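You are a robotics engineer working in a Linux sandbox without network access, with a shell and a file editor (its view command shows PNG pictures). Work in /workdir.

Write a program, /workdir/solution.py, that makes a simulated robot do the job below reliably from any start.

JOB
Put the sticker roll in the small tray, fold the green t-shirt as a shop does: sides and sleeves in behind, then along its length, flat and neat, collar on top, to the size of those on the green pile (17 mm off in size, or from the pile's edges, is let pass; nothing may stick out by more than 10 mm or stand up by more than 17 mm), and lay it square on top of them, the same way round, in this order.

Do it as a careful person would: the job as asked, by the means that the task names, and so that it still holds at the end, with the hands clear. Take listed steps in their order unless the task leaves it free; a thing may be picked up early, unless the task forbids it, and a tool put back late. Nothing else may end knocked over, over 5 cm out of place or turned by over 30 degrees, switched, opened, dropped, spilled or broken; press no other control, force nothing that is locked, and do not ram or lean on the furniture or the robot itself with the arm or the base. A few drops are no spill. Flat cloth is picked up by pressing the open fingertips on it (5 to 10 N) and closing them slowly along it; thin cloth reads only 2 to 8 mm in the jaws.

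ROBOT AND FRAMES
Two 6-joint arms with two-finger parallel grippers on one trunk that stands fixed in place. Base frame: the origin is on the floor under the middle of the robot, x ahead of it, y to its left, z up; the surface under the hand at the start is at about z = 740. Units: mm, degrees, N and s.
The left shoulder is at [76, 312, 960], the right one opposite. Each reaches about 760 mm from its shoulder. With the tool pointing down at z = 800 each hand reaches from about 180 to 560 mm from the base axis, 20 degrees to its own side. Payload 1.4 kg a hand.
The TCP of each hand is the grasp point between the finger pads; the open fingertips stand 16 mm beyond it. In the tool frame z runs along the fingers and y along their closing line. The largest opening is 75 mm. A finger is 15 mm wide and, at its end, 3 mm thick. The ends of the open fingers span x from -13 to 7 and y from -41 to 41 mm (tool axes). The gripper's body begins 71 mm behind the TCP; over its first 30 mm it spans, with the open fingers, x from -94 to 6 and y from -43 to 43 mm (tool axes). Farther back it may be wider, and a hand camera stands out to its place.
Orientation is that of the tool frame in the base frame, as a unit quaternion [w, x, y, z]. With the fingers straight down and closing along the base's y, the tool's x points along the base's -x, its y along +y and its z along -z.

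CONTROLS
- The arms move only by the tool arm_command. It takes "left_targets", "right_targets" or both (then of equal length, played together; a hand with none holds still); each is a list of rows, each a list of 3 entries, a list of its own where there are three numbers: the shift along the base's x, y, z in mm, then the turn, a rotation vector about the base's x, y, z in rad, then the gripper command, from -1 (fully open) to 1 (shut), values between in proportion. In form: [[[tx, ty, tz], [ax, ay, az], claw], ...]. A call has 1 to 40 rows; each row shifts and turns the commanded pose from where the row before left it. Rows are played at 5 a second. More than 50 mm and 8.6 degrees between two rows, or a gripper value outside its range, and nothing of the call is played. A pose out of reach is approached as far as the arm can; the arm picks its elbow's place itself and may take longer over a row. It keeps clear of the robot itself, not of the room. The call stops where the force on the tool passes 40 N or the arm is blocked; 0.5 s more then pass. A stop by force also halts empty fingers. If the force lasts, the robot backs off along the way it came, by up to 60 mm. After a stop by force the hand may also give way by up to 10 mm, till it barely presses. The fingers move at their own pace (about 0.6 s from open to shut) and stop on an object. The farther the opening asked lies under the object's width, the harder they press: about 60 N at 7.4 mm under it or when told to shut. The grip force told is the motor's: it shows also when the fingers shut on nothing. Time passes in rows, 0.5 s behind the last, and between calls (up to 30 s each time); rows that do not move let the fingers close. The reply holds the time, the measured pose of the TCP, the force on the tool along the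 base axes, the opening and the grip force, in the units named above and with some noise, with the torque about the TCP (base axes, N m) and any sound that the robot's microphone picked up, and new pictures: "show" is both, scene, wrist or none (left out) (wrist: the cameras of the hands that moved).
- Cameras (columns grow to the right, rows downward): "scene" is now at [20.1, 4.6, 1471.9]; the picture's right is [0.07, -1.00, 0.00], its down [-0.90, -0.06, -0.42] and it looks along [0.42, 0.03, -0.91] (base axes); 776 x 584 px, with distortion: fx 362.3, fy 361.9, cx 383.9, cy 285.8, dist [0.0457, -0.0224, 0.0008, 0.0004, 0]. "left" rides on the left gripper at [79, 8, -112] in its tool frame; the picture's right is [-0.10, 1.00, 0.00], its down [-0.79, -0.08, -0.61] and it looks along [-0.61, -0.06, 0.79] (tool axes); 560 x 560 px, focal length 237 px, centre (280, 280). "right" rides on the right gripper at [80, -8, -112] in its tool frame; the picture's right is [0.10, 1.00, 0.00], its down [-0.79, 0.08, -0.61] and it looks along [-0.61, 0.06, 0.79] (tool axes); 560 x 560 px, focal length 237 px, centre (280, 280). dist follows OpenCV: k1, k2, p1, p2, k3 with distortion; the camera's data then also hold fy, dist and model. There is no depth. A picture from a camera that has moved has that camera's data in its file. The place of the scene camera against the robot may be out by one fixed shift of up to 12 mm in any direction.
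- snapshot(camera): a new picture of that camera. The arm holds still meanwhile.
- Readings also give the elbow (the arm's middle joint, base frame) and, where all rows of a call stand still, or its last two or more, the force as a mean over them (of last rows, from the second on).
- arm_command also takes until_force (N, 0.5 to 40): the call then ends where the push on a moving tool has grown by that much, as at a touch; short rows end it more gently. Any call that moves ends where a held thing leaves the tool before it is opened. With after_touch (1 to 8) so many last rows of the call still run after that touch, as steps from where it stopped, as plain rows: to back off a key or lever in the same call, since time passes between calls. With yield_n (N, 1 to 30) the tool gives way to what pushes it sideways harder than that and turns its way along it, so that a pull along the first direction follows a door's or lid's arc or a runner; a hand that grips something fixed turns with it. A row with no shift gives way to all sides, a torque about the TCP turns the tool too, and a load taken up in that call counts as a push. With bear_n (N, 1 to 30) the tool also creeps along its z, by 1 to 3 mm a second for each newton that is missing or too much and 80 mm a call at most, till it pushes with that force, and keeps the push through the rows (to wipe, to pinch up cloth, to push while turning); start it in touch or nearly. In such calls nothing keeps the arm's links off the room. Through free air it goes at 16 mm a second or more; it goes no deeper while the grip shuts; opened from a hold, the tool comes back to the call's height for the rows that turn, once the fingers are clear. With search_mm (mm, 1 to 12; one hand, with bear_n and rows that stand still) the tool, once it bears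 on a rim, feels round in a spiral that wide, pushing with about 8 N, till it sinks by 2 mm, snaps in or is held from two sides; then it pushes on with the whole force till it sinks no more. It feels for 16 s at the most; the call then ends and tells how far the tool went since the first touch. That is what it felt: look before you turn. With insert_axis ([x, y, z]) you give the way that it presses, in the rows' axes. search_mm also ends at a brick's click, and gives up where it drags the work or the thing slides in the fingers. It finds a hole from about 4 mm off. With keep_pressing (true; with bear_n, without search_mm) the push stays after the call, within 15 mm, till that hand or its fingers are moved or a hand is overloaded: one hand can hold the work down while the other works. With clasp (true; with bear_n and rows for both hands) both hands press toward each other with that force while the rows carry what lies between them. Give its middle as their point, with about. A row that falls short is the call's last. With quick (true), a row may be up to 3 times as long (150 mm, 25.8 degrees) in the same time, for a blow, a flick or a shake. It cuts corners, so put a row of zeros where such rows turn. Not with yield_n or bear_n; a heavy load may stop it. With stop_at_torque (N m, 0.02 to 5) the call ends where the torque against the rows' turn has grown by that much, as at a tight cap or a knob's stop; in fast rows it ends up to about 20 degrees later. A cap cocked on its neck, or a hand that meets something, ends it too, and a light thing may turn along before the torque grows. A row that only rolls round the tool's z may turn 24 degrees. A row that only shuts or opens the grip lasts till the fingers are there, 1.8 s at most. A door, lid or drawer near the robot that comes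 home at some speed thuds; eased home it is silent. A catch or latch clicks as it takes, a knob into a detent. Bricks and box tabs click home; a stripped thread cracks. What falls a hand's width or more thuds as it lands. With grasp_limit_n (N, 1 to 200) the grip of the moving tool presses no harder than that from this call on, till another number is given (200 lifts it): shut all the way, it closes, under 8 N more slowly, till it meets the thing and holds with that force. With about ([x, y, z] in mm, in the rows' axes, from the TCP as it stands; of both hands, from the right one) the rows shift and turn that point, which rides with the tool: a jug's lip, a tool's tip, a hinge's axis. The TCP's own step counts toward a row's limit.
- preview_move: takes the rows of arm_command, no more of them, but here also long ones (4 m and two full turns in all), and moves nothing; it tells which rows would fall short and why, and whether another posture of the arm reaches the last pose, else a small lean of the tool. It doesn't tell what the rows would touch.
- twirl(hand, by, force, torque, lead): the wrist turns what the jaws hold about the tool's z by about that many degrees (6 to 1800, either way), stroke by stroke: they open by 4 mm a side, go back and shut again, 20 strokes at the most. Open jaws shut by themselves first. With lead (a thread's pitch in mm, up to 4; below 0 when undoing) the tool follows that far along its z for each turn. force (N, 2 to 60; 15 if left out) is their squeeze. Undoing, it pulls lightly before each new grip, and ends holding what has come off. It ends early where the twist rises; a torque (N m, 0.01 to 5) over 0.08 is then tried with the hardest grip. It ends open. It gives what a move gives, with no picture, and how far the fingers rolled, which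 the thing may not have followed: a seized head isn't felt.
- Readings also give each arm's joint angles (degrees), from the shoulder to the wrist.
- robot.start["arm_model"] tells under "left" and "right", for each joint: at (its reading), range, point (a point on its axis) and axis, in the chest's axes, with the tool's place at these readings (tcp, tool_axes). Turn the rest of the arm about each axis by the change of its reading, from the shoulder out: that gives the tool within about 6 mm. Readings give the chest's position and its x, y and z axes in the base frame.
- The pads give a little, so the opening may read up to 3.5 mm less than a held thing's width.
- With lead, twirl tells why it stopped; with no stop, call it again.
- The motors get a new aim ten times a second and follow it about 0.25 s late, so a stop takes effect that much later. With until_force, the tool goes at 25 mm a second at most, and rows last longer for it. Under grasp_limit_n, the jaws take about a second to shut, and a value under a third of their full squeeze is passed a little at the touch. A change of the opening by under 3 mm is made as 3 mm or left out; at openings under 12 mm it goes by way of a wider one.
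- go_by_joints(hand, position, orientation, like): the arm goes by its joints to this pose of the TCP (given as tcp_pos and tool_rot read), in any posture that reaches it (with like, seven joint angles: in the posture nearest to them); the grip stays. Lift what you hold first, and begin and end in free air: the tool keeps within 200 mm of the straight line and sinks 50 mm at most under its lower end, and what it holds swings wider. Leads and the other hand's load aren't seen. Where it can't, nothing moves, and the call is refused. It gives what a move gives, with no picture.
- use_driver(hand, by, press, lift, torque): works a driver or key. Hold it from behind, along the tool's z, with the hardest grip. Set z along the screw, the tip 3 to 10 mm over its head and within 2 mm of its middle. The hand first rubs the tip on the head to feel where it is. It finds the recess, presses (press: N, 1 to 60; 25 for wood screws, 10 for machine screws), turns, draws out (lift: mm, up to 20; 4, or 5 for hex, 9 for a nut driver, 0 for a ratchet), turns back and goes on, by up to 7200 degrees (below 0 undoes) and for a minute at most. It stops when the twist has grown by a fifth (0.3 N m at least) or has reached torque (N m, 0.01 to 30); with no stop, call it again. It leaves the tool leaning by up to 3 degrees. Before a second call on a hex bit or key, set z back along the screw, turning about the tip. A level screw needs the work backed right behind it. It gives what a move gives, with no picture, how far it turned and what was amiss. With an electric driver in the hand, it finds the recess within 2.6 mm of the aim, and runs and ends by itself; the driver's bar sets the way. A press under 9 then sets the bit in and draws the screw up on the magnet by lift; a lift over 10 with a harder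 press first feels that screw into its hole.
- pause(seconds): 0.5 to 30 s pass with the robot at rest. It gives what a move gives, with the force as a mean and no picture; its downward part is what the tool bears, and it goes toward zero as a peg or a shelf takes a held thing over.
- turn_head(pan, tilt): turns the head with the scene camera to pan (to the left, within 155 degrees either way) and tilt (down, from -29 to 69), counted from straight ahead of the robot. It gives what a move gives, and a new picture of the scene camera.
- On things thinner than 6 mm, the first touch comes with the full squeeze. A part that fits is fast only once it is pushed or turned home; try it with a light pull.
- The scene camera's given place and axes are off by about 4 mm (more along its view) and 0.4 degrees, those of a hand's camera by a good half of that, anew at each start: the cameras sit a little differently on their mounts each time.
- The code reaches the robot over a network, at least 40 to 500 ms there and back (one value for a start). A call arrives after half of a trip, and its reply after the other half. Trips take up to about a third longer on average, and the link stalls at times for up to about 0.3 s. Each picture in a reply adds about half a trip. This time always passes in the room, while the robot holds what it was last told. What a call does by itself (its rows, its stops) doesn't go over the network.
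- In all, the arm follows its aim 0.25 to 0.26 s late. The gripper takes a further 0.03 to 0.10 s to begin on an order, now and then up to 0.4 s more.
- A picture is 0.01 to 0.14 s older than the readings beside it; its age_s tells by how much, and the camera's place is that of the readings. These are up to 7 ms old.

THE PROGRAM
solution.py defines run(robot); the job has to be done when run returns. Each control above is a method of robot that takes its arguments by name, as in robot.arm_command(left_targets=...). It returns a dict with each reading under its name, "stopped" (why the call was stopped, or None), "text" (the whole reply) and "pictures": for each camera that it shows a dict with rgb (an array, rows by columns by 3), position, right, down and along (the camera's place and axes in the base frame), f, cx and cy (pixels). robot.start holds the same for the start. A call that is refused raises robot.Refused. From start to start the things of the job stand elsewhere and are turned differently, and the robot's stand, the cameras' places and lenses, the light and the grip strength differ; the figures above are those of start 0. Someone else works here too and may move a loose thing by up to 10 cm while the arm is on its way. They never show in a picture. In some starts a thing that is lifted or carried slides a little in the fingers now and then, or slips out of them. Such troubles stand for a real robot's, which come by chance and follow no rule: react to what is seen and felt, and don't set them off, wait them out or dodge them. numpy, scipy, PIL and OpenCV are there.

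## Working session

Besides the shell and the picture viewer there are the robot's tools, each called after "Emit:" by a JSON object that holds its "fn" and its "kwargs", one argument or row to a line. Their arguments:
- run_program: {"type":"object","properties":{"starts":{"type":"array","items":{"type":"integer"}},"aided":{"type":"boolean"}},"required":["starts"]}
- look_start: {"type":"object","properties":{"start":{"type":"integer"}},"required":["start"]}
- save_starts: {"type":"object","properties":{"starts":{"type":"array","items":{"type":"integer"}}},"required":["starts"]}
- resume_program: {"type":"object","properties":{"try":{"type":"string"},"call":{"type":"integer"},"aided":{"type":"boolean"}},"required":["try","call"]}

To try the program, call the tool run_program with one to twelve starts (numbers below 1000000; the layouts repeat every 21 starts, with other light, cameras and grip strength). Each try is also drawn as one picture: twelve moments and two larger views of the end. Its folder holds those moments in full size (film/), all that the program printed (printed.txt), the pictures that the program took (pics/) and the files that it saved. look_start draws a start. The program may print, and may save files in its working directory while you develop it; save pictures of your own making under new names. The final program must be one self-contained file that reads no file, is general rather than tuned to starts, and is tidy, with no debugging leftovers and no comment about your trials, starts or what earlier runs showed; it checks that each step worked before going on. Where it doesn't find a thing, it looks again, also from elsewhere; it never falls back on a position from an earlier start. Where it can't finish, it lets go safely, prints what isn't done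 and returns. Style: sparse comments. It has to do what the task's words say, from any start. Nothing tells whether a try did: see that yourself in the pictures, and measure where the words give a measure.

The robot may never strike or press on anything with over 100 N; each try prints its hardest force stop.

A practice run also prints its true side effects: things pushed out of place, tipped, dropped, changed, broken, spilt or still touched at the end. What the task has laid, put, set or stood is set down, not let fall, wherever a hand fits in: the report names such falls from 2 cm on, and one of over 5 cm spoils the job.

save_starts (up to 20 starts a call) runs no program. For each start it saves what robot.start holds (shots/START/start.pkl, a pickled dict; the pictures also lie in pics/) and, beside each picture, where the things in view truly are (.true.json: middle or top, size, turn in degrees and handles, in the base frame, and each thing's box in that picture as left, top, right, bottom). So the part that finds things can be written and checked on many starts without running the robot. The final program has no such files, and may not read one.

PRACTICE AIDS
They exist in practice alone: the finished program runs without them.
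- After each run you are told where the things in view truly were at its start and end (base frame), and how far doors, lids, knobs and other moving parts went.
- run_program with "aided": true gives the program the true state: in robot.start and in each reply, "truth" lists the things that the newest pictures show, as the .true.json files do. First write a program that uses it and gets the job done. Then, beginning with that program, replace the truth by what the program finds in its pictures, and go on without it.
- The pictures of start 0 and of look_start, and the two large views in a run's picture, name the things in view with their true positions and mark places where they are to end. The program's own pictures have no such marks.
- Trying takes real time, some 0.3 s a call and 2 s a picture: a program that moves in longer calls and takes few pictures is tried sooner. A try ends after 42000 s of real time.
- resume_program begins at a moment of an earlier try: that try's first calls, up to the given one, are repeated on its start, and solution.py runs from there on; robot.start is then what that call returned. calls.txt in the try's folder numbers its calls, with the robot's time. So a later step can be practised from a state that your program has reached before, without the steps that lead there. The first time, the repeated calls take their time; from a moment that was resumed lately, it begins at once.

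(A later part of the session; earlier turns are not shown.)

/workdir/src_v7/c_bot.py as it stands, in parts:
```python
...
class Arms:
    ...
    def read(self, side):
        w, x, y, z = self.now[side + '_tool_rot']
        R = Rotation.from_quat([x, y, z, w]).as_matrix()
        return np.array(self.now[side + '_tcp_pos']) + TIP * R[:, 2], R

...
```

View /workdir/pics/m1.png

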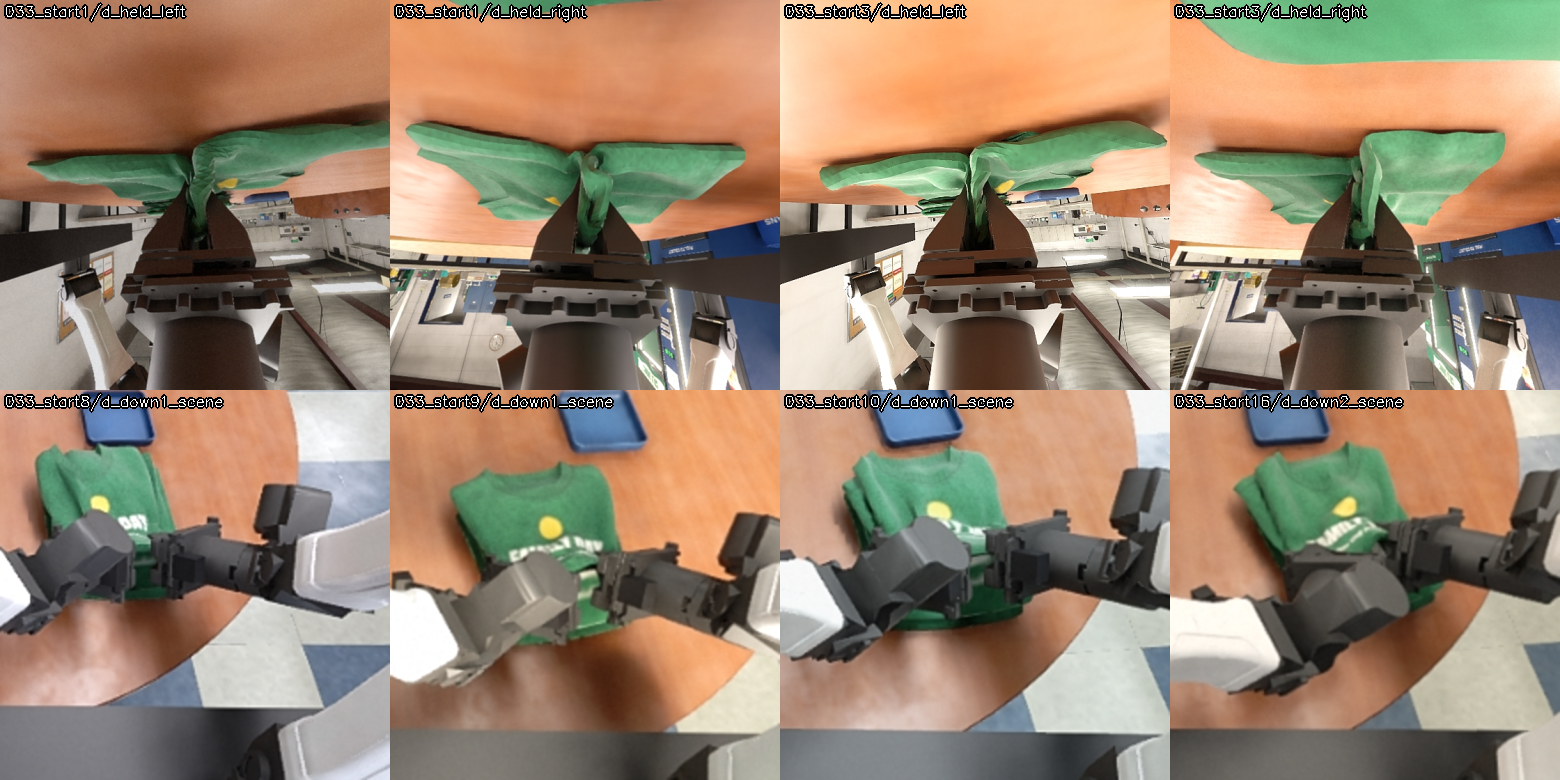

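```bash
cd /workdir && cat > t50.py <<'E'
import glob,re,ast,sys,numpy as np
rows=[]
def parse(S):
    own=ast.literal_eval(re.findall(r'own (\[\[.*?\]\])',S)[0]); e=ast.literal_eval(S[S.index('[['):S.index(']]')+2]); neck=ast.literal_eval(re.findall(r'neck (\[.*?\])',S)[0])
    return own,e,neck
tips=lambda t:np.array([ast.literal_eval(x) for x in re.findall(r'[LR] (\[.*?\]) F',t)])
for d in sorted(sum([glob.glob('runs/%s_*'%a) for a in sys.argv[1:]],[])):
    try: T=re.sub(r'np\.float64\(([^)]*)\)',r'\1',open(d+'/log.txt').read())
    except OSError: continue
    L=T.split('\n'); S=[i for i,l in enumerate(L) if l.startswith('STRIP strip')]; D=[l for l in L if l.startswith('PACK down')]; H=[i for i,l in enumerate(L) if l.startswith('TRUTH hang')]
    if not S or not D or not H or 'own' not in L[S[-1]]: continue
    o,e,n=parse(L[S[-1]]); h=np.radians(float(re.findall(r'\] (-?\d+) \[\[',L[S[-1]])[0])); u=np.array([np.cos(h),np.sin(h),0])
    C=[i for i in range(S[-1],H[0]) if L[i].startswith('CLOSED')]
    f=[]
    try:
      for i in C:
        dd=lambda l:float((tips(l)[0]-tips(l)[1])@u)
        nxt=[l for l in L[i+1:i+8] if l.startswith(' t')]
        f.append((dd(L[i-2]),dd(L[i-1]),dd(nxt[1])))
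    except IndexError: continue
    od,Cd,nd=parse(D[0]); oh,_,nh=parse(L[H[0]]); t=tips([l for l in L[H[0]-3:H[0]] if l.startswith(' t')][-1]); ax=(t[0]-t[1])*[1,1,0]; gap=np.linalg.norm(ax); ax=ax/gap
    hem=lambda q:(q[0]+q[1])/2
    oh=np.array(oh)@ax; o=np.array(o)[:,1]; od=np.array(od)[:,1]
    aside=int(re.findall(r'LAY \S+ (\S+)',T)[0])-3*(int(d[5:8])>30)
    rows.append((d[5:].replace('_start','/'),aside,hem(od)-hem(o),hem(oh)-hem(o)-hem(oh[2:])+hem(o[2:]),gap,t[0][2]-t[1][2],f))
for r in sorted(rows,key=lambda r:r[1]-r[2]): print('%6s top %3d hem %3d hangrel %3d gap %3d dz %2d'%r[:6],' | '.join('%3d %3d %3d'%x for x in r[6]))
R=[r for r in rows if len(r[6])==2]
A=np.array([[*r[6][0],*r[6][1][:2],r[5]] for r in R]); print(A.mean(0).round(1),A.std(0).round(1)); A=np.c_[A-A.mean(0),np.ones(len(A))]
for k,y in (('top',[r[1] for r in R]),('hem',[r[2] for r in R]),('rel',[r[2]-r[1] for r in R])):
    c=np.linalg.lstsq(A,y,rcond=None)[0]; s=np.std(y-A@c); print(k,c.round(2),(s*np.sqrt(np.diag(np.linalg.inv(A.T@A)))).round(2),s.round(1),np.std(y).round(1))
E
python3 t50.py 026 029 030 031 033
```

```text
 029/4 top  -6 hem  37 hangrel  54 gap 111 dz -1  11  11   9 |  11  16  11
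 029/3 top -14 hem  23 hangrel  33 gap  91 dz  2   8  10   9 |  12   8   6
 030/7 top  -8 hem  22 hangrel  11 gap  94 dz  4  12  11  11 |  10   7   6
 029/6 top  -8 hem  20 hangrel  41 gap 111 dz -3  14  13   9 |   8  12   8
026/19 top  -6 hem  19 hangrel  12 gap  98 dz  0  10  11   5 |  10   8   6
026/12 top -16 hem   7 hangrel   4 gap  96 dz  3  11  14  10 |  13  11   7
 026/3 top  -8 hem  15 hangrel  18 gap  95 dz  4  10  15  12 |  11  10   9
029/17 top -12 hem  10 hangrel  25 gap 111 dz -2   7  11   6 |   9   6  10
 033/8 top -19 hem   2 hangrel -10 gap  92 dz -7  10  12   8 |  13   8   9
 026/6 top  -8 hem  12 hangrel  15 gap  96 dz  1  10  12  12 |  10  13   9
 026/7 top  -5 hem  14 hangrel  10 gap  96 dz  2  10  10   9 |  11  10   8
 031/6 top  -6 hem  12 hangrel  25 gap  76 dz  5  15  14  14 |   8   6   6
033/16 top -32 hem -14 hangrel   3 gap  86 dz  7  11  13  14 |  16  15  12 |  14  14   9
 031/8 top  -3 hem  14 hangrel  10 gap  80 dz  6   7  11  13 |   9   7   8
 026/1 top  -5 hem  12 hangrel  29 gap 100 dz  0  11  15  14 |  13  11   7
033/10 top -10 hem   7 hangrel  12 gap  93 dz  8  12  12  13 |  13  10  13 |  16  14  14
 026/5 top   4 hem  18 hangrel  26 gap  97 dz -3  11  14   7 |   8   7   6
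 030/2 top   3 hem  17 hangrel  25 gap  96 dz -4   7  10   9 |  12  11   8
 029/2 top   1 hem  14 hangrel  13 gap  97 dz  0  12  14   9 |   9   6   5
 033/7 top   8 hem  17 hangrel   3 gap  85 dz  2  16  14  11 |  13  12  11 |  12  15  11
029/10 top   0 hem   8 hangrel  13 gap 105 dz  6  12  13  10 |   9  11   5
030/13 top   5 hem  11 hangrel  22 gap  99 dz -3  16  17  14 |  14  11  12
 030/8 top -10 hem  -4 hangrel  25 gap  98 dz  3   8   7  11 |   9   6   4
 029/7 top  -4 hem   1 hangrel   2 gap  96 dz  3  11  14  11 |  11   6   7
030/18 top   1 hem   5 hangrel  -9 gap  99 dz  1  12  13  14 |  13  12  13
031/13 top   1 hem   5 hangrel   4 gap  76 dz -1  11  12  12 |   7   8   7
 031/7 top -13 hem  -9 hangrel  -5 gap  85 dz  3  10   9  11 |  13  11   8
026/11 top   0 hem   3 hangrel  15 gap  96 dz  0  12  13  10 |  13  10  11
 031/4 top -11 hem  -8 hangrel  -3 gap  76 dz  1  10  11  14 |   9   7   8
029/15 top   4 hem   6 hangrel   4 gap  95 dz -2  11  14  12 |  11   8   7
 030/3 top   7 hem   6 hangrel   2 gap  92 dz -2  10  12   7 |  10   9   7
029/16 top -15 hem -16 hangrel  10 gap  97 dz  2   8   9  14 |  12  10  12
 033/1 top   9 hem   8 hangrel  -5 gap  90 dz  3  14  14  11 |  15  14  11 |  18  17   8
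030/10 top  -6 hem  -8 hangrel  -1 gap  95 dz  5  17  16  19 |  17  12  15
 031/1 top   3 hem   1 hangrel -13 gap  70 dz  6   9  15  13 |  11   9   5
026/14 top  16 hem  13 hangrel   8 gap 100 dz -1  11  14  12 |  14  10  11
 030/6 top   9 hem   6 hangrel  12 gap  95 dz  9  14  16  19 |  17  16  14
 026/0 top   8 hem   4 hangrel  -6 gap  95 dz -3  13  15  11 |  11   9  10
030/15 top   4 hem   0 hangrel  -3 gap  93 dz  1   8  12   7 |  10   6   7
 030/4 top   0 hem  -4 hangrel -17 gap  94 dz -1  18  22  15 |  19  18  13
031/16 top -15 hem -19 hangrel -12 gap  71 dz  4  12  12  10 |   8   8   7
 033/3 top   7 hem   2 hangrel  -4 gap  89 dz  4   9  12  14 |  15  16  14 |  15  15   7
029/18 top  -1 hem  -6 hangrel   0 gap 112 dz  0   8  10   9 |  12  11  11
031/10 top   5 hem   0 hangrel   0 gap  88 dz  1  14  20   7 |  14  13   3
 029/8 top -13 hem -19 hangrel -16 gap  90 dz  0   9  12   8 |  11   6   8
 026/9 top   8 hem   1 hangrel   0 gap 100 dz  0  10  15  10 |  15  13   9
 031/3 top   5 hem  -2 hangrel   4 gap  87 dz  1  18  18  10 |   7   8   4
 031/9 top   1 hem  -6 hangrel  -3 gap  77 dz  2  15  15  11 |   9   5   6
 033/6 top   9 hem   0 hangrel -16 gap  86 dz  6  16  14  13 |  15  16  13 |  14  17  12
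030/16 top -12 hem -21 hangrel  -5 gap  96 dz -3   9  13  10 |  15  13   7
 033/9 top   3 hem  -6 hangrel  -9 gap  91 dz  6  14  19  13 |  15  14  11 |  15  15  10
031/18 top  -9 hem -18 hangrel -24 gap  72 dz  4  15  13   7 |   8  14  11
033/18 top -12 hem -22 hangrel -15 gap  91 dz  0  12   7  15 |  13  10  13
 033/4 top   4 hem  -7 hangrel -15 gap  90 dz -1  11  11  13 |  16  15  11
030/17 top  11 hem  -3 hangrel   0 gap  99 dz  5  14  18  15 |  17  16  12
029/13 top   4 hem -10 hangrel  -1 gap 108 dz -13  14  20   4 |  12  15   5
033/17 top  -3 hem -20 hangrel -20 gap  82 dz  2  14   6  12 |  14   9  10 |  14  11   9
031/17 top   5 hem -15 hangrel -21 gap  85 dz  2  12  11  14 |  13  13  13
033/13 top   9 hem -14 hangrel -19 gap  92 dz -5   7  15  12 |  17  12  11
[11.7 13.7 11.4 12.1 10.6  0.6] [2.7 3.1 3.1 2.8 3.1 3.7]
top [-0.63  1.57  0.41 -0.14  0.2  -0.17 -2.49] [0.57 0.49 0.47 0.59 0.46 0.33 0.98] 7.0 8.2
hem [-0.69  0.69 -0.43 -1.2   0.32  0.33  2.54] [1.02 0.88 0.84 1.06 0.83 0.59 1.76] 12.6 13.1
rel [-0.06 -0.87 -0.83 -1.06  0.11  0.5   5.03] [1.08 0.93 0.89 1.13 0.88 0.63 1.87] 13.3 14.7
```

```bash
cd /workdir; ls; wc -l src/*.py; cat src/d_cloth.py
```

```text
__pycache__
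cal.pkl
cal.py
cal.txt
coll.pkl
crop.py
downs.pkl
e1.py
e2.py
e3.py
ed.py
fake.py
hang.py
hc.py
layouts.pkl
lib.py
mk.sh
mont.py
off.py
om.py
pics
pk.py
prev_s.pkl
reg.pkl
runs
shots
sm.sh
solution.py
src
src_v1
src_v2
src_v3
src_v4
src_v5
src_v6
src_v7
st.py
start0
sum.py
t1.py
t10.py
t11.py
t12.py
t13.py
t14.py
t15.py
t16.py
t17.py
t18.py
t19.py
t2.py
t20.py
t21.py
t22.py
t23.py
t24.py
t25.py
t26.py
t27.py
t28.py
t29.py
t3.py
t30.py
t31.py
t32.py
t33.py
t34.py
t35.py
t36.py
t37.py
t38.py
t39.py
t4.py
t40.py
t41.py
t42.py
t43.py
t44.py
t45.py
t46.py
t47.py
t48.py
t49.py
t5.py
t50.py
t6.py
t7.py
t8.py
t9.py
views.sh
vis.py
wc.py
  211 src/a_geo.py
  372 src/b_see.py
  221 src/c_bot.py
  152 src/c_roll.py
  326 src/d_cloth.py
  141 src/dbg.py
   35 src/e_run.py
   11 src/x1.py
   20 src/x2.py
   49 src/x3.py
 1538 total


# ---------------------------------------------------------------- the side folds

P = dict(open=40, first_hem=90, hem=170, shoulder=175, skew=7, apart=44, lean=dict(left=44, right=22), far_lean=32, lay_roll=45, lay_z=18, lay_open=28,
         tuft=62, collar=230, pat=8, stretch=4, bias=0, rim=26, tent=(34,), first_top=92, trace=0,
         down1=((288, 255, 0), (250, 191, 6), (205, 138, 12), (130, 72, 25), (62, 28, 25), (15, 13, 25)),
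         down2=((148, 130, 15), (88, 80, 15), (38, 39, 15), (7, 13, 15)))
PINCH_FORCE = 10.0


def raised(poses, height):
    return {s: (p + height * UP, R) for s, (p, R) in poses.items()}


def own_side(side, mm):
    return vec(0, mm * np.sign(SHOULDER[side][1]), 0)


def gather_up(arms, poses, opening, gather=np.zeros(3), press=True):
    """Sets the open fingertips down, closes them and lifts a little; the finger that stands toward `gather` stays in its place."""
    sides = list(poses)
    arms.move(raised(poses, 12), level=True, opening=opening, step=20)
    dbg_pics(arms, TAG[0] + '_around', sides, 2)
    above = {s: arms.pose(s) for s in sides}
    bent = {s: give(s, *above[s], PINCH_FORCE + 1 if press else 3) for s in sides}
    arms.nudge({s: at(poses[s][0], TABLE) - above[s][0] for s in sides}, [opening] * 2)
    arms.nudge({s: -bent[s] for s in sides}, [opening] * 3)
    for s in sides * press:
        arms.touched(s, TABLE + 1.5)
    options = dict(bear_n=PINCH_FORCE, insert_axis=[0, 0, -1]) if press else {}
    arms.nudge({s: gather * (opening / 2 - 2) + 0.01 * UP for s in sides}, [*np.linspace(opening, 12, 8)[1:], 0], **options)
    dbg('CLOSED', [(arms.pose(s)[0] - poses[s][0] - gather * (opening / 2 - 2)).round().tolist() for s in sides])
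    if arms.now['stopped']:
        bent = {s: 0 * bent[s] for s in sides}
    arms.nudge({s: bent[s] + np.r_[8 * gather + 22 * UP, 0, 0, 0] for s in sides}, [0] * 4)
    dbg_pics(arms, TAG[0] + '_held', sides, 2)
    for s in sides * press:
        arms.recall(s)
    dbg('PINCH', TAG[0], [([s], arms.width(s)) for s in sides])


def pinch(arms, poses, shirt, opening, least, gather=np.zeros(3), looks=(50, 24)):
    """Takes the cloth with both hands, steering by their cameras; `least` is the thickness of its front and back together."""
    if np.linalg.norm(poses['left'][0] - poses['right'][0]) < 250:
        arms.travel({s: (p + own_side(s, 110) + 140 * UP, R) for s, (p, R) in poses.items()}, opening=opening)
    arms.travel(raised(poses, looks[0] + 25), opening=opening)
    for height in looks:
        arms.move(raised(poses, height), step=25, rest=1, level=True, show='both')
        if vacated(arms.now['pictures']['scene'], shirt.mask, shirt.z):
            raise Missed('the shirt has been moved')
        for s in SIDES:
            arms.locate(s, lambda *view: fit_outline(*view, shirt.field, shirt.z, shirt.z > CLOTH))
            if shirt.z > CLOTH:
                arms.locate(s, lambda *view: shirt.print.fit(*view, 2.5))
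    for attempt in range(3):
        gather_up(arms, poses, opening, gather)
        poses = {s: (tip + 7 * gather, R) for s, (tip, R) in poses.items() if arms.width(s) < least}
        if not poses or attempt == 2:
            break
        opening = min(opening + 8, 74)
        arms.fingers(list(poses), [opening])
    check_hold(arms, Missed)


def check_hold(arms, failure=Failed):
    for s in SIDES:
        if arms.width(s) < 1:
            raise failure(f'the {s} hand does not hold the cloth')


def fold_side(arms, shirt, sign, t_hem, t_top, goal=None):
    """Lifts the fold line till the side hangs free and lays it down with the side underneath.
    With a goal (the line's end at the hem, and its heading) the whole shirt is lifted and laid there."""
    hem, top = SIDES[::-sign]
    places = {hem: shirt.point(24, t_hem), top: shirt.point(shirt.top_at(t_top) - 17, t_top)}
    u = unit(places[top] - places[hem])
    out = np.cross(UP, u) * sign
    poses = arms.fit(places, {hem: tool(heading(-u), -12), top: tool(heading(-u), 15 if goal else 25)}, level=True, spare=12)[0]
    dbg('fold', sign, {s: p.round() for s, p in places.items()}, dbg_lean(poses))
    pinch(arms, poses, shirt, P['open'], 2.0 if goal else 2.7, -out)
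    middle = (places[hem] + places[top]) / 2
    reach = np.linalg.norm(places[top] - middle) + P['stretch']
    shift, turn = (goal[0] + way(goal[1]) * (reach + 24) - middle, wrap(goal[1] - heading(u))) if goal else (np.zeros(3), 0)

    def centre(inward, height, moved=1.0):
        return at(middle + shift * moved - spin(UP * np.radians(turn * moved)) @ out * (inward + P['open'] / 2 - 17), TABLE + height)

    def line(place, turned, roll=0.0):
        Q = spin(UP * np.radians(turn * turned))
        lean = spin(np.cross(UP, Q @ out) * np.radians(roll))
        return {hem: place - Q @ u * reach, top: place + Q @ u * reach}, {s: lean @ Q @ poses[s][1] for s in SIDES}

    if goal:
        a, b = centre(200, 345, 0), centre(295, 345)
        up = [line(centre(inward, height, 0), 0) for inward, height in ((70, 90), (115, 140), (160, 200))]
        arms.carry(up + [line(a + (b - a) * f, f) for f in (0, 0.25, 0.5, 0.75, 1)], step=32, rest=2)
        down = P['down1']
    else:
        arms.carry([line(centre(inward, height), 1) for inward, height in ((65, 75), (105, 120), (150, 167), (190, 175))], step=25, rest=3)
        down = P['down2']
    dbg_pics(arms, TAG[0] + '_top', level=2)
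    check_hold(arms)
    for part in [[d] for d in down] if P['trace'] else [down]:
        dbg_flap(arms, centre(0, 0), unit(centre(100, 0) - centre(0, 0)), sign)
        arms.carry([line(centre(inward, height), 1, roll) for inward, height, roll in part], step=20)
    dbg_flap(arms, centre(0, 0), unit(centre(100, 0) - centre(0, 0)), sign)
    dbg_pics(arms, TAG[0] + '_down', SIDES, 2)
    arms.fingers(SIDES, [30] * 2)
    arms.move({s: (tip + 50 * unit(UP - R[:, 2]), R) for s in SIDES for tip, R in [arms.pose(s)]}, step=25)


def see_shirt(arms, along=None, z=CLOTH):
    def find(cam):
        layout = Layout(cam, z)
        return Shirt(layout, layout.nearest(vec(450, 50)), along)

    return arms.look(find)


def check_width(shirt, low, high):
    for s in (30, 120, 210):
        if not low < shirt.edge_at(s, 1) - shirt.edge_at(s, -1) < high or shirt.length < 390:
            raise Failed('a side of the shirt did not go under as it should')


def fold_first_side(arms):
    """Folds one side under and lays the shirt with its collar away from the robot; gives the shirt as it lay open."""
    TAG[0] = 'a'
    shirt = see_shirt(arms)
    hem = vec(232, -35, CLOTH)
    while hem[0] < 300 and sample(shirt.table, hem[None] + (11, 95, 0))[0] > -32:
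        hem += (3, -4, 0)
    fold_side(arms, shirt, -1, -P['first_hem'], -P['first_top'], (hem - 97 * way(98), 8))
    return shirt


def fold_second_side(arms):
    TAG[0] = 'b'
    shirt = see_shirt(arms, way(8))
    dbg_strip(arms, shirt, 'one')
    check_width(shirt, 205, 295)
    fold_side(arms, shirt, 1, shirt.edge_at(40, -1) + P['hem'], shirt.edge_at(370, -1) + P['shoulder'] + 9)


# ---------------------------------------------------------------- the pile

def see_pile(arms, near, z=PILE_TOP - 4):
    pile = arms.look(lambda cam: Stack(cam, near, z))
    keep_off(arms, pile)
    return pile


def push_pile(arms, pile, shift):
    """Slides the pile sideways with two fingertips at its lowest shirt."""
    across = pile.v * np.sign(shift @ pile.v)
    along = unit(shift)
    R = tool(heading(across), -14)
    touch = at(pile.middle - along * (PILE_WIDTH / 2 + 5) / (along @ across), TABLE + 8)
    start = touch - 28 * across
    del arms.blocks['pile']
    arms.travel({'right': (start + 140 * UP, R)}, opening=75, rest=1, show='both')
    if vacated(arms.now['pictures']['scene'], pile.mask, pile.middle[2]):
        raise Missed('the pile has been moved')
    if pile.middle[2] < PILE_TOP:
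        arms.locate('right', lambda *view: pile.print.fit(*view, 2.5))
    arms.trace('right', [start + 40 * UP, start], R, step=25, level=True)
    arms.trace('right', [touch, touch + shift / 2, touch + shift], R, step=12, level=True)
    dbg_pics(arms, 'push%d' % (across[1] > 0), ['right'])
    arms.trace('right', [start + shift, start + shift + 140 * UP], R, step=30)


def pile_shift(pile, strip):
    """The push that brings the pile within easy reach of the left hand and leaves it clear of the shirt."""
    along = way(heading(pile.v) + np.clip(wrap(heading(vec(400, -255, 0) - pile.middle) - heading(pile.v)), -16, 16))
    for far in range(0, 400, 5):
        middle = pile.middle + far * along
        gap = min(-strip.half - strip.local(middle + pile.v * PILE_WIDTH / 2 + pile.u * k * PILE_LENGTH / 2)[1] for k in (-1, 1))
        if gap < 40 or np.linalg.norm((middle + 122 * pile.u + 48 * pile.v - SHOULDER['left'])[:2]) < 690:
            break
    return far * along


class Hold:
    """Both hands' hold on the strip, from its two sides, along the line of the last fold."""

    def __init__(self, arms, strip):
        s = strip.length - P['collar']
        edges = strip.edge_at(s, 1), strip.edge_at(s, -1)
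        self.arms, self.v = arms, way(heading(strip.v) - P['skew'])
        self.middle, self.half = strip.point(s, np.mean(edges), TABLE), (edges[0] - edges[1]) / 2
        self.outward = {'left': self.v, 'right': -self.v}
        self.apart = dict(left=P['apart'] - P['bias'], right=P['apart'] + P['bias'])
        self.rim = {s: self.half - P['rim'] for s in SIDES}
        self.taken = self.grips(self.apart, 3)

    def grips(self, apart, height):
        tips = {s: self.middle + self.outward[s] * apart[s] + height * UP for s in SIDES}
        return self.arms.fit(tips, {s: tool(heading(self.outward[s]), P['lean'][s]) for s in SIDES}, level=True, firm=vec(5, 1, 5))[0]

    def turn_to(self, pile):
        return wrap(heading(pile.v) - heading(self.v))

    def station(self, centre, turn=0.0, roll=0.0):
        Q = spin(UP * np.radians(turn)) @ spin(-self.v * np.radians(roll))
        return {s: centre + Q @ self.outward[s] * self.apart[s] for s in SIDES}, {s: Q @ self.taken[s][1] for s in SIDES}

    def take(self, strip):
        """Pinches up a ridge, then grips it afresh at its foot, through all the layers."""
        arms = self.arms
        pinch(arms, self.grips(self.rim, 3), strip, 60, 2.5, looks=(90, 45))
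        TAG[0] = 'd'
        for apart, tent in zip((self.rim, self.apart), P['tent']):
            arms.move(self.grips(apart, tent), step=15, rest=1, level=True)
            arms.fingers(SIDES, [72])
            gather_up(arms, self.grips(self.apart, 3), 72, press=False)
            check_hold(arms)
        self.taken = {s: arms.pose(s) for s in SIDES}


def fold_end(pile):
    """Where the fingertips are when the shirt lies on the pile."""
    return at(pile.middle - pile.u * (111 - P['tuft']), PILE_TOP + P['lay_z'])


def sight_pile(arms, hold, pile):
    """Calibrates the empty hands on the pile's print, in the posture in which they will lay the shirt."""
    high, low = (hold.station(fold_end(pile) + height * UP, hold.turn_to(pile), roll) for height, roll in ((110, 18), (45, 35)))
    arms.travel({s: (high[0][s] + own_side(s, 60) + 10 * UP, high[1][s]) for s in SIDES}, opening=70)
    for station in high, low:
        arms.carry([station], rest=1, show='both')
        if not vacated(arms.now['pictures']['scene'], pile.mask, pile.middle[2]):
            for s in SIDES:
                arms.locate(s, lambda *view: pile.print.fit(*view, 1.5))
    arms.carry([high])
    arms.move({s: (high[0][s] + own_side(s, 90) + 10 * UP, arms.pose(s)[1]) for s in SIDES})


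def lay_on_pile(arms, hold, pile, shirt):
    """Lifts the strip by its middle and lays both halves down on the pile, the collar's on top; does it over till it lies square."""
    hang = P['collar'] - P['tuft'] - 4
    high = at(hold.middle, PILE_TOP + hang + 12)
    arms.carry([hold.station(hold.middle + 60 * UP), hold.station(hold.middle + 140 * UP), hold.station(high)], step=24, show='scene')
    dbg_truth(arms, 'hang')
    dbg_pics(arms, 'd_hang', ['scene'])
    check_hold(arms)
    if vacated(arms.now['pictures']['scene'], pile.mask, pile.middle[2]):
        dbg('VACATED')
        pile = Stack(arms.now['pictures']['scene'], pile.middle)
        keep_off(arms, pile)
    far, turn = at(pile.middle + 124 * pile.u, high[2]), hold.turn_to(pile)
    arms.carry([hold.station(high + (far - high) * f, turn * f, P['far_lean'] * f) for f in (0.25, 0.5, 0.75, 1)], step=22, turn=6, rest=3)
    touch, swing, forward = far - 24 * UP, 0.0, 0.0

    def lay(f, higher=0.0):
        tips, wanted = hold.station(touch + (fold_end(pile) - touch) * f + forward * pile.u + higher * UP, turn, P['far_lean'] + (P['lay_roll'] - P['far_lean']) * f)
        Q, pivot = spin(UP * swing), pile.middle - 130 * pile.u
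        return {s: pivot + Q @ (p - pivot) for s, p in tips.items()}, {s: Q @ R for s, R in wanted.items()}

    for attempt, slack in enumerate((5, 7, 9, 100)):
        arms.carry([lay(f) for f in (0, 0.15, 0.3, 0.5, 0.7, 0.85, 1)], step=20, show='scene')
        dbg_packet(arms, pile, 'down')
        dbg_pics(arms, 'd_down%d' % attempt, ['scene'])
        cam = arms.now['pictures']['scene']
        right, left = shoulders_on(cam, pile)
        ahead, aside = collar_on(cam, pile, shirt) - PILE_LENGTH / 2 - 1, (right + left) / 2 + 3
        dbg('LAY', round(ahead), round(aside), 'W%d' % round(left - right))
        if abs(aside) < slack and -slack < ahead < 20 + slack:
            break
        check_hold(arms)
        arms.carry([lay(f) for f in (0.85, 0.7, 0.5, 0.3, 0.15, 0)] + [lay(0, 30)], step=24)
        swing -= 0.8 * aside / 220
        forward += 6 - ahead
        arms.carry([lay(0, 30)], step=15, rest=2)
    if ahead > 3:
        forward -= ahead
        arms.carry([lay(1)], step=10)
    arms.fingers(SIDES, [P['lay_open']] * 2)
    now, away = {s: arms.pose(s) for s in SIDES}, {'left': pile.v, 'right': -pile.v}
    arms.carry([({s: now[s][0] + (d - hold.apart[s]) * away[s] + h * UP for s in SIDES}, {s: now[s][1] for s in SIDES}) for d, h in ((80, 2), (116, 4), (131, 70))], step=20)
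    return pile


def fold_onto_pile(arms, near, shirt):
    TAG[0] = 'c'
    strip, pile = see_shirt(arms, way(8), CLOTH + 5), see_pile(arms, near)
    dbg_strip(arms, strip, 'strip')
    check_width(strip, 135, 225)
    shift = pile_shift(pile, strip)
    if np.linalg.norm(shift) > 12:
        push_pile(arms, pile, shift)
        pile = see_pile(arms, pile.middle + shift)
        dbg('PUSH', shift.round(), (pile.middle - near).round(), round(heading(pile.u)))
    dbg('FRAME', *pile.middle[:2], heading(pile.u))
    hold = Hold(arms, strip)
    sight_pile(arms, hold, pile)
    hold.take(strip)
    return lay_on_pile(arms, hold, pile, shirt)


def pat_down(arms, pile):
    R = tool(heading(-pile.v))
    spots = [at(pile.middle + s * pile.u + t * pile.v, PILE_TOP) for t in (70, -70) for s in (-65, -35, 45)]
    arms.travel({'right': (spots[0] + 110 * UP, R)}, opening=60)
    for spot in spots:
        arms.trace('right', [spot + 45 * UP, spot + 6 * UP], R, step=25, level=True)
        bent = give('right', *arms.pose('right'), P['pat'])
        arms.nudge({'right': -bent}, [60] * 3)
        arms.nudge({'right': bent + np.r_[42 * UP, 0, 0, 0]}, [60] * 3)
    arms.trace('right', [spots[-1] + 110 * UP], R)


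def push_back(arms, near, home):
    """Slides the pile, with the shirt on it, back to where it stood."""
    for _ in range(3):
        pile = see_pile(arms, near, PILE_TOP + 12)
        s, t = pile.local(home)
        dbg('BACK', round(s), round(t), round(heading(pile.u)), round(pile.width), round(pile.length))
        if np.hypot(s, t) < 25 or abs(t) < 12:
            break
        shift = t * pile.v + np.clip(s, -abs(t) / 2, abs(t) / 2) * pile.u
        push_pile(arms, pile, shift)
        near = pile.middle + shift
        TAG[0] = 'g'
    if np.hypot(s, t) > 45:
        raise Failed('the pile is not back in its place')
```

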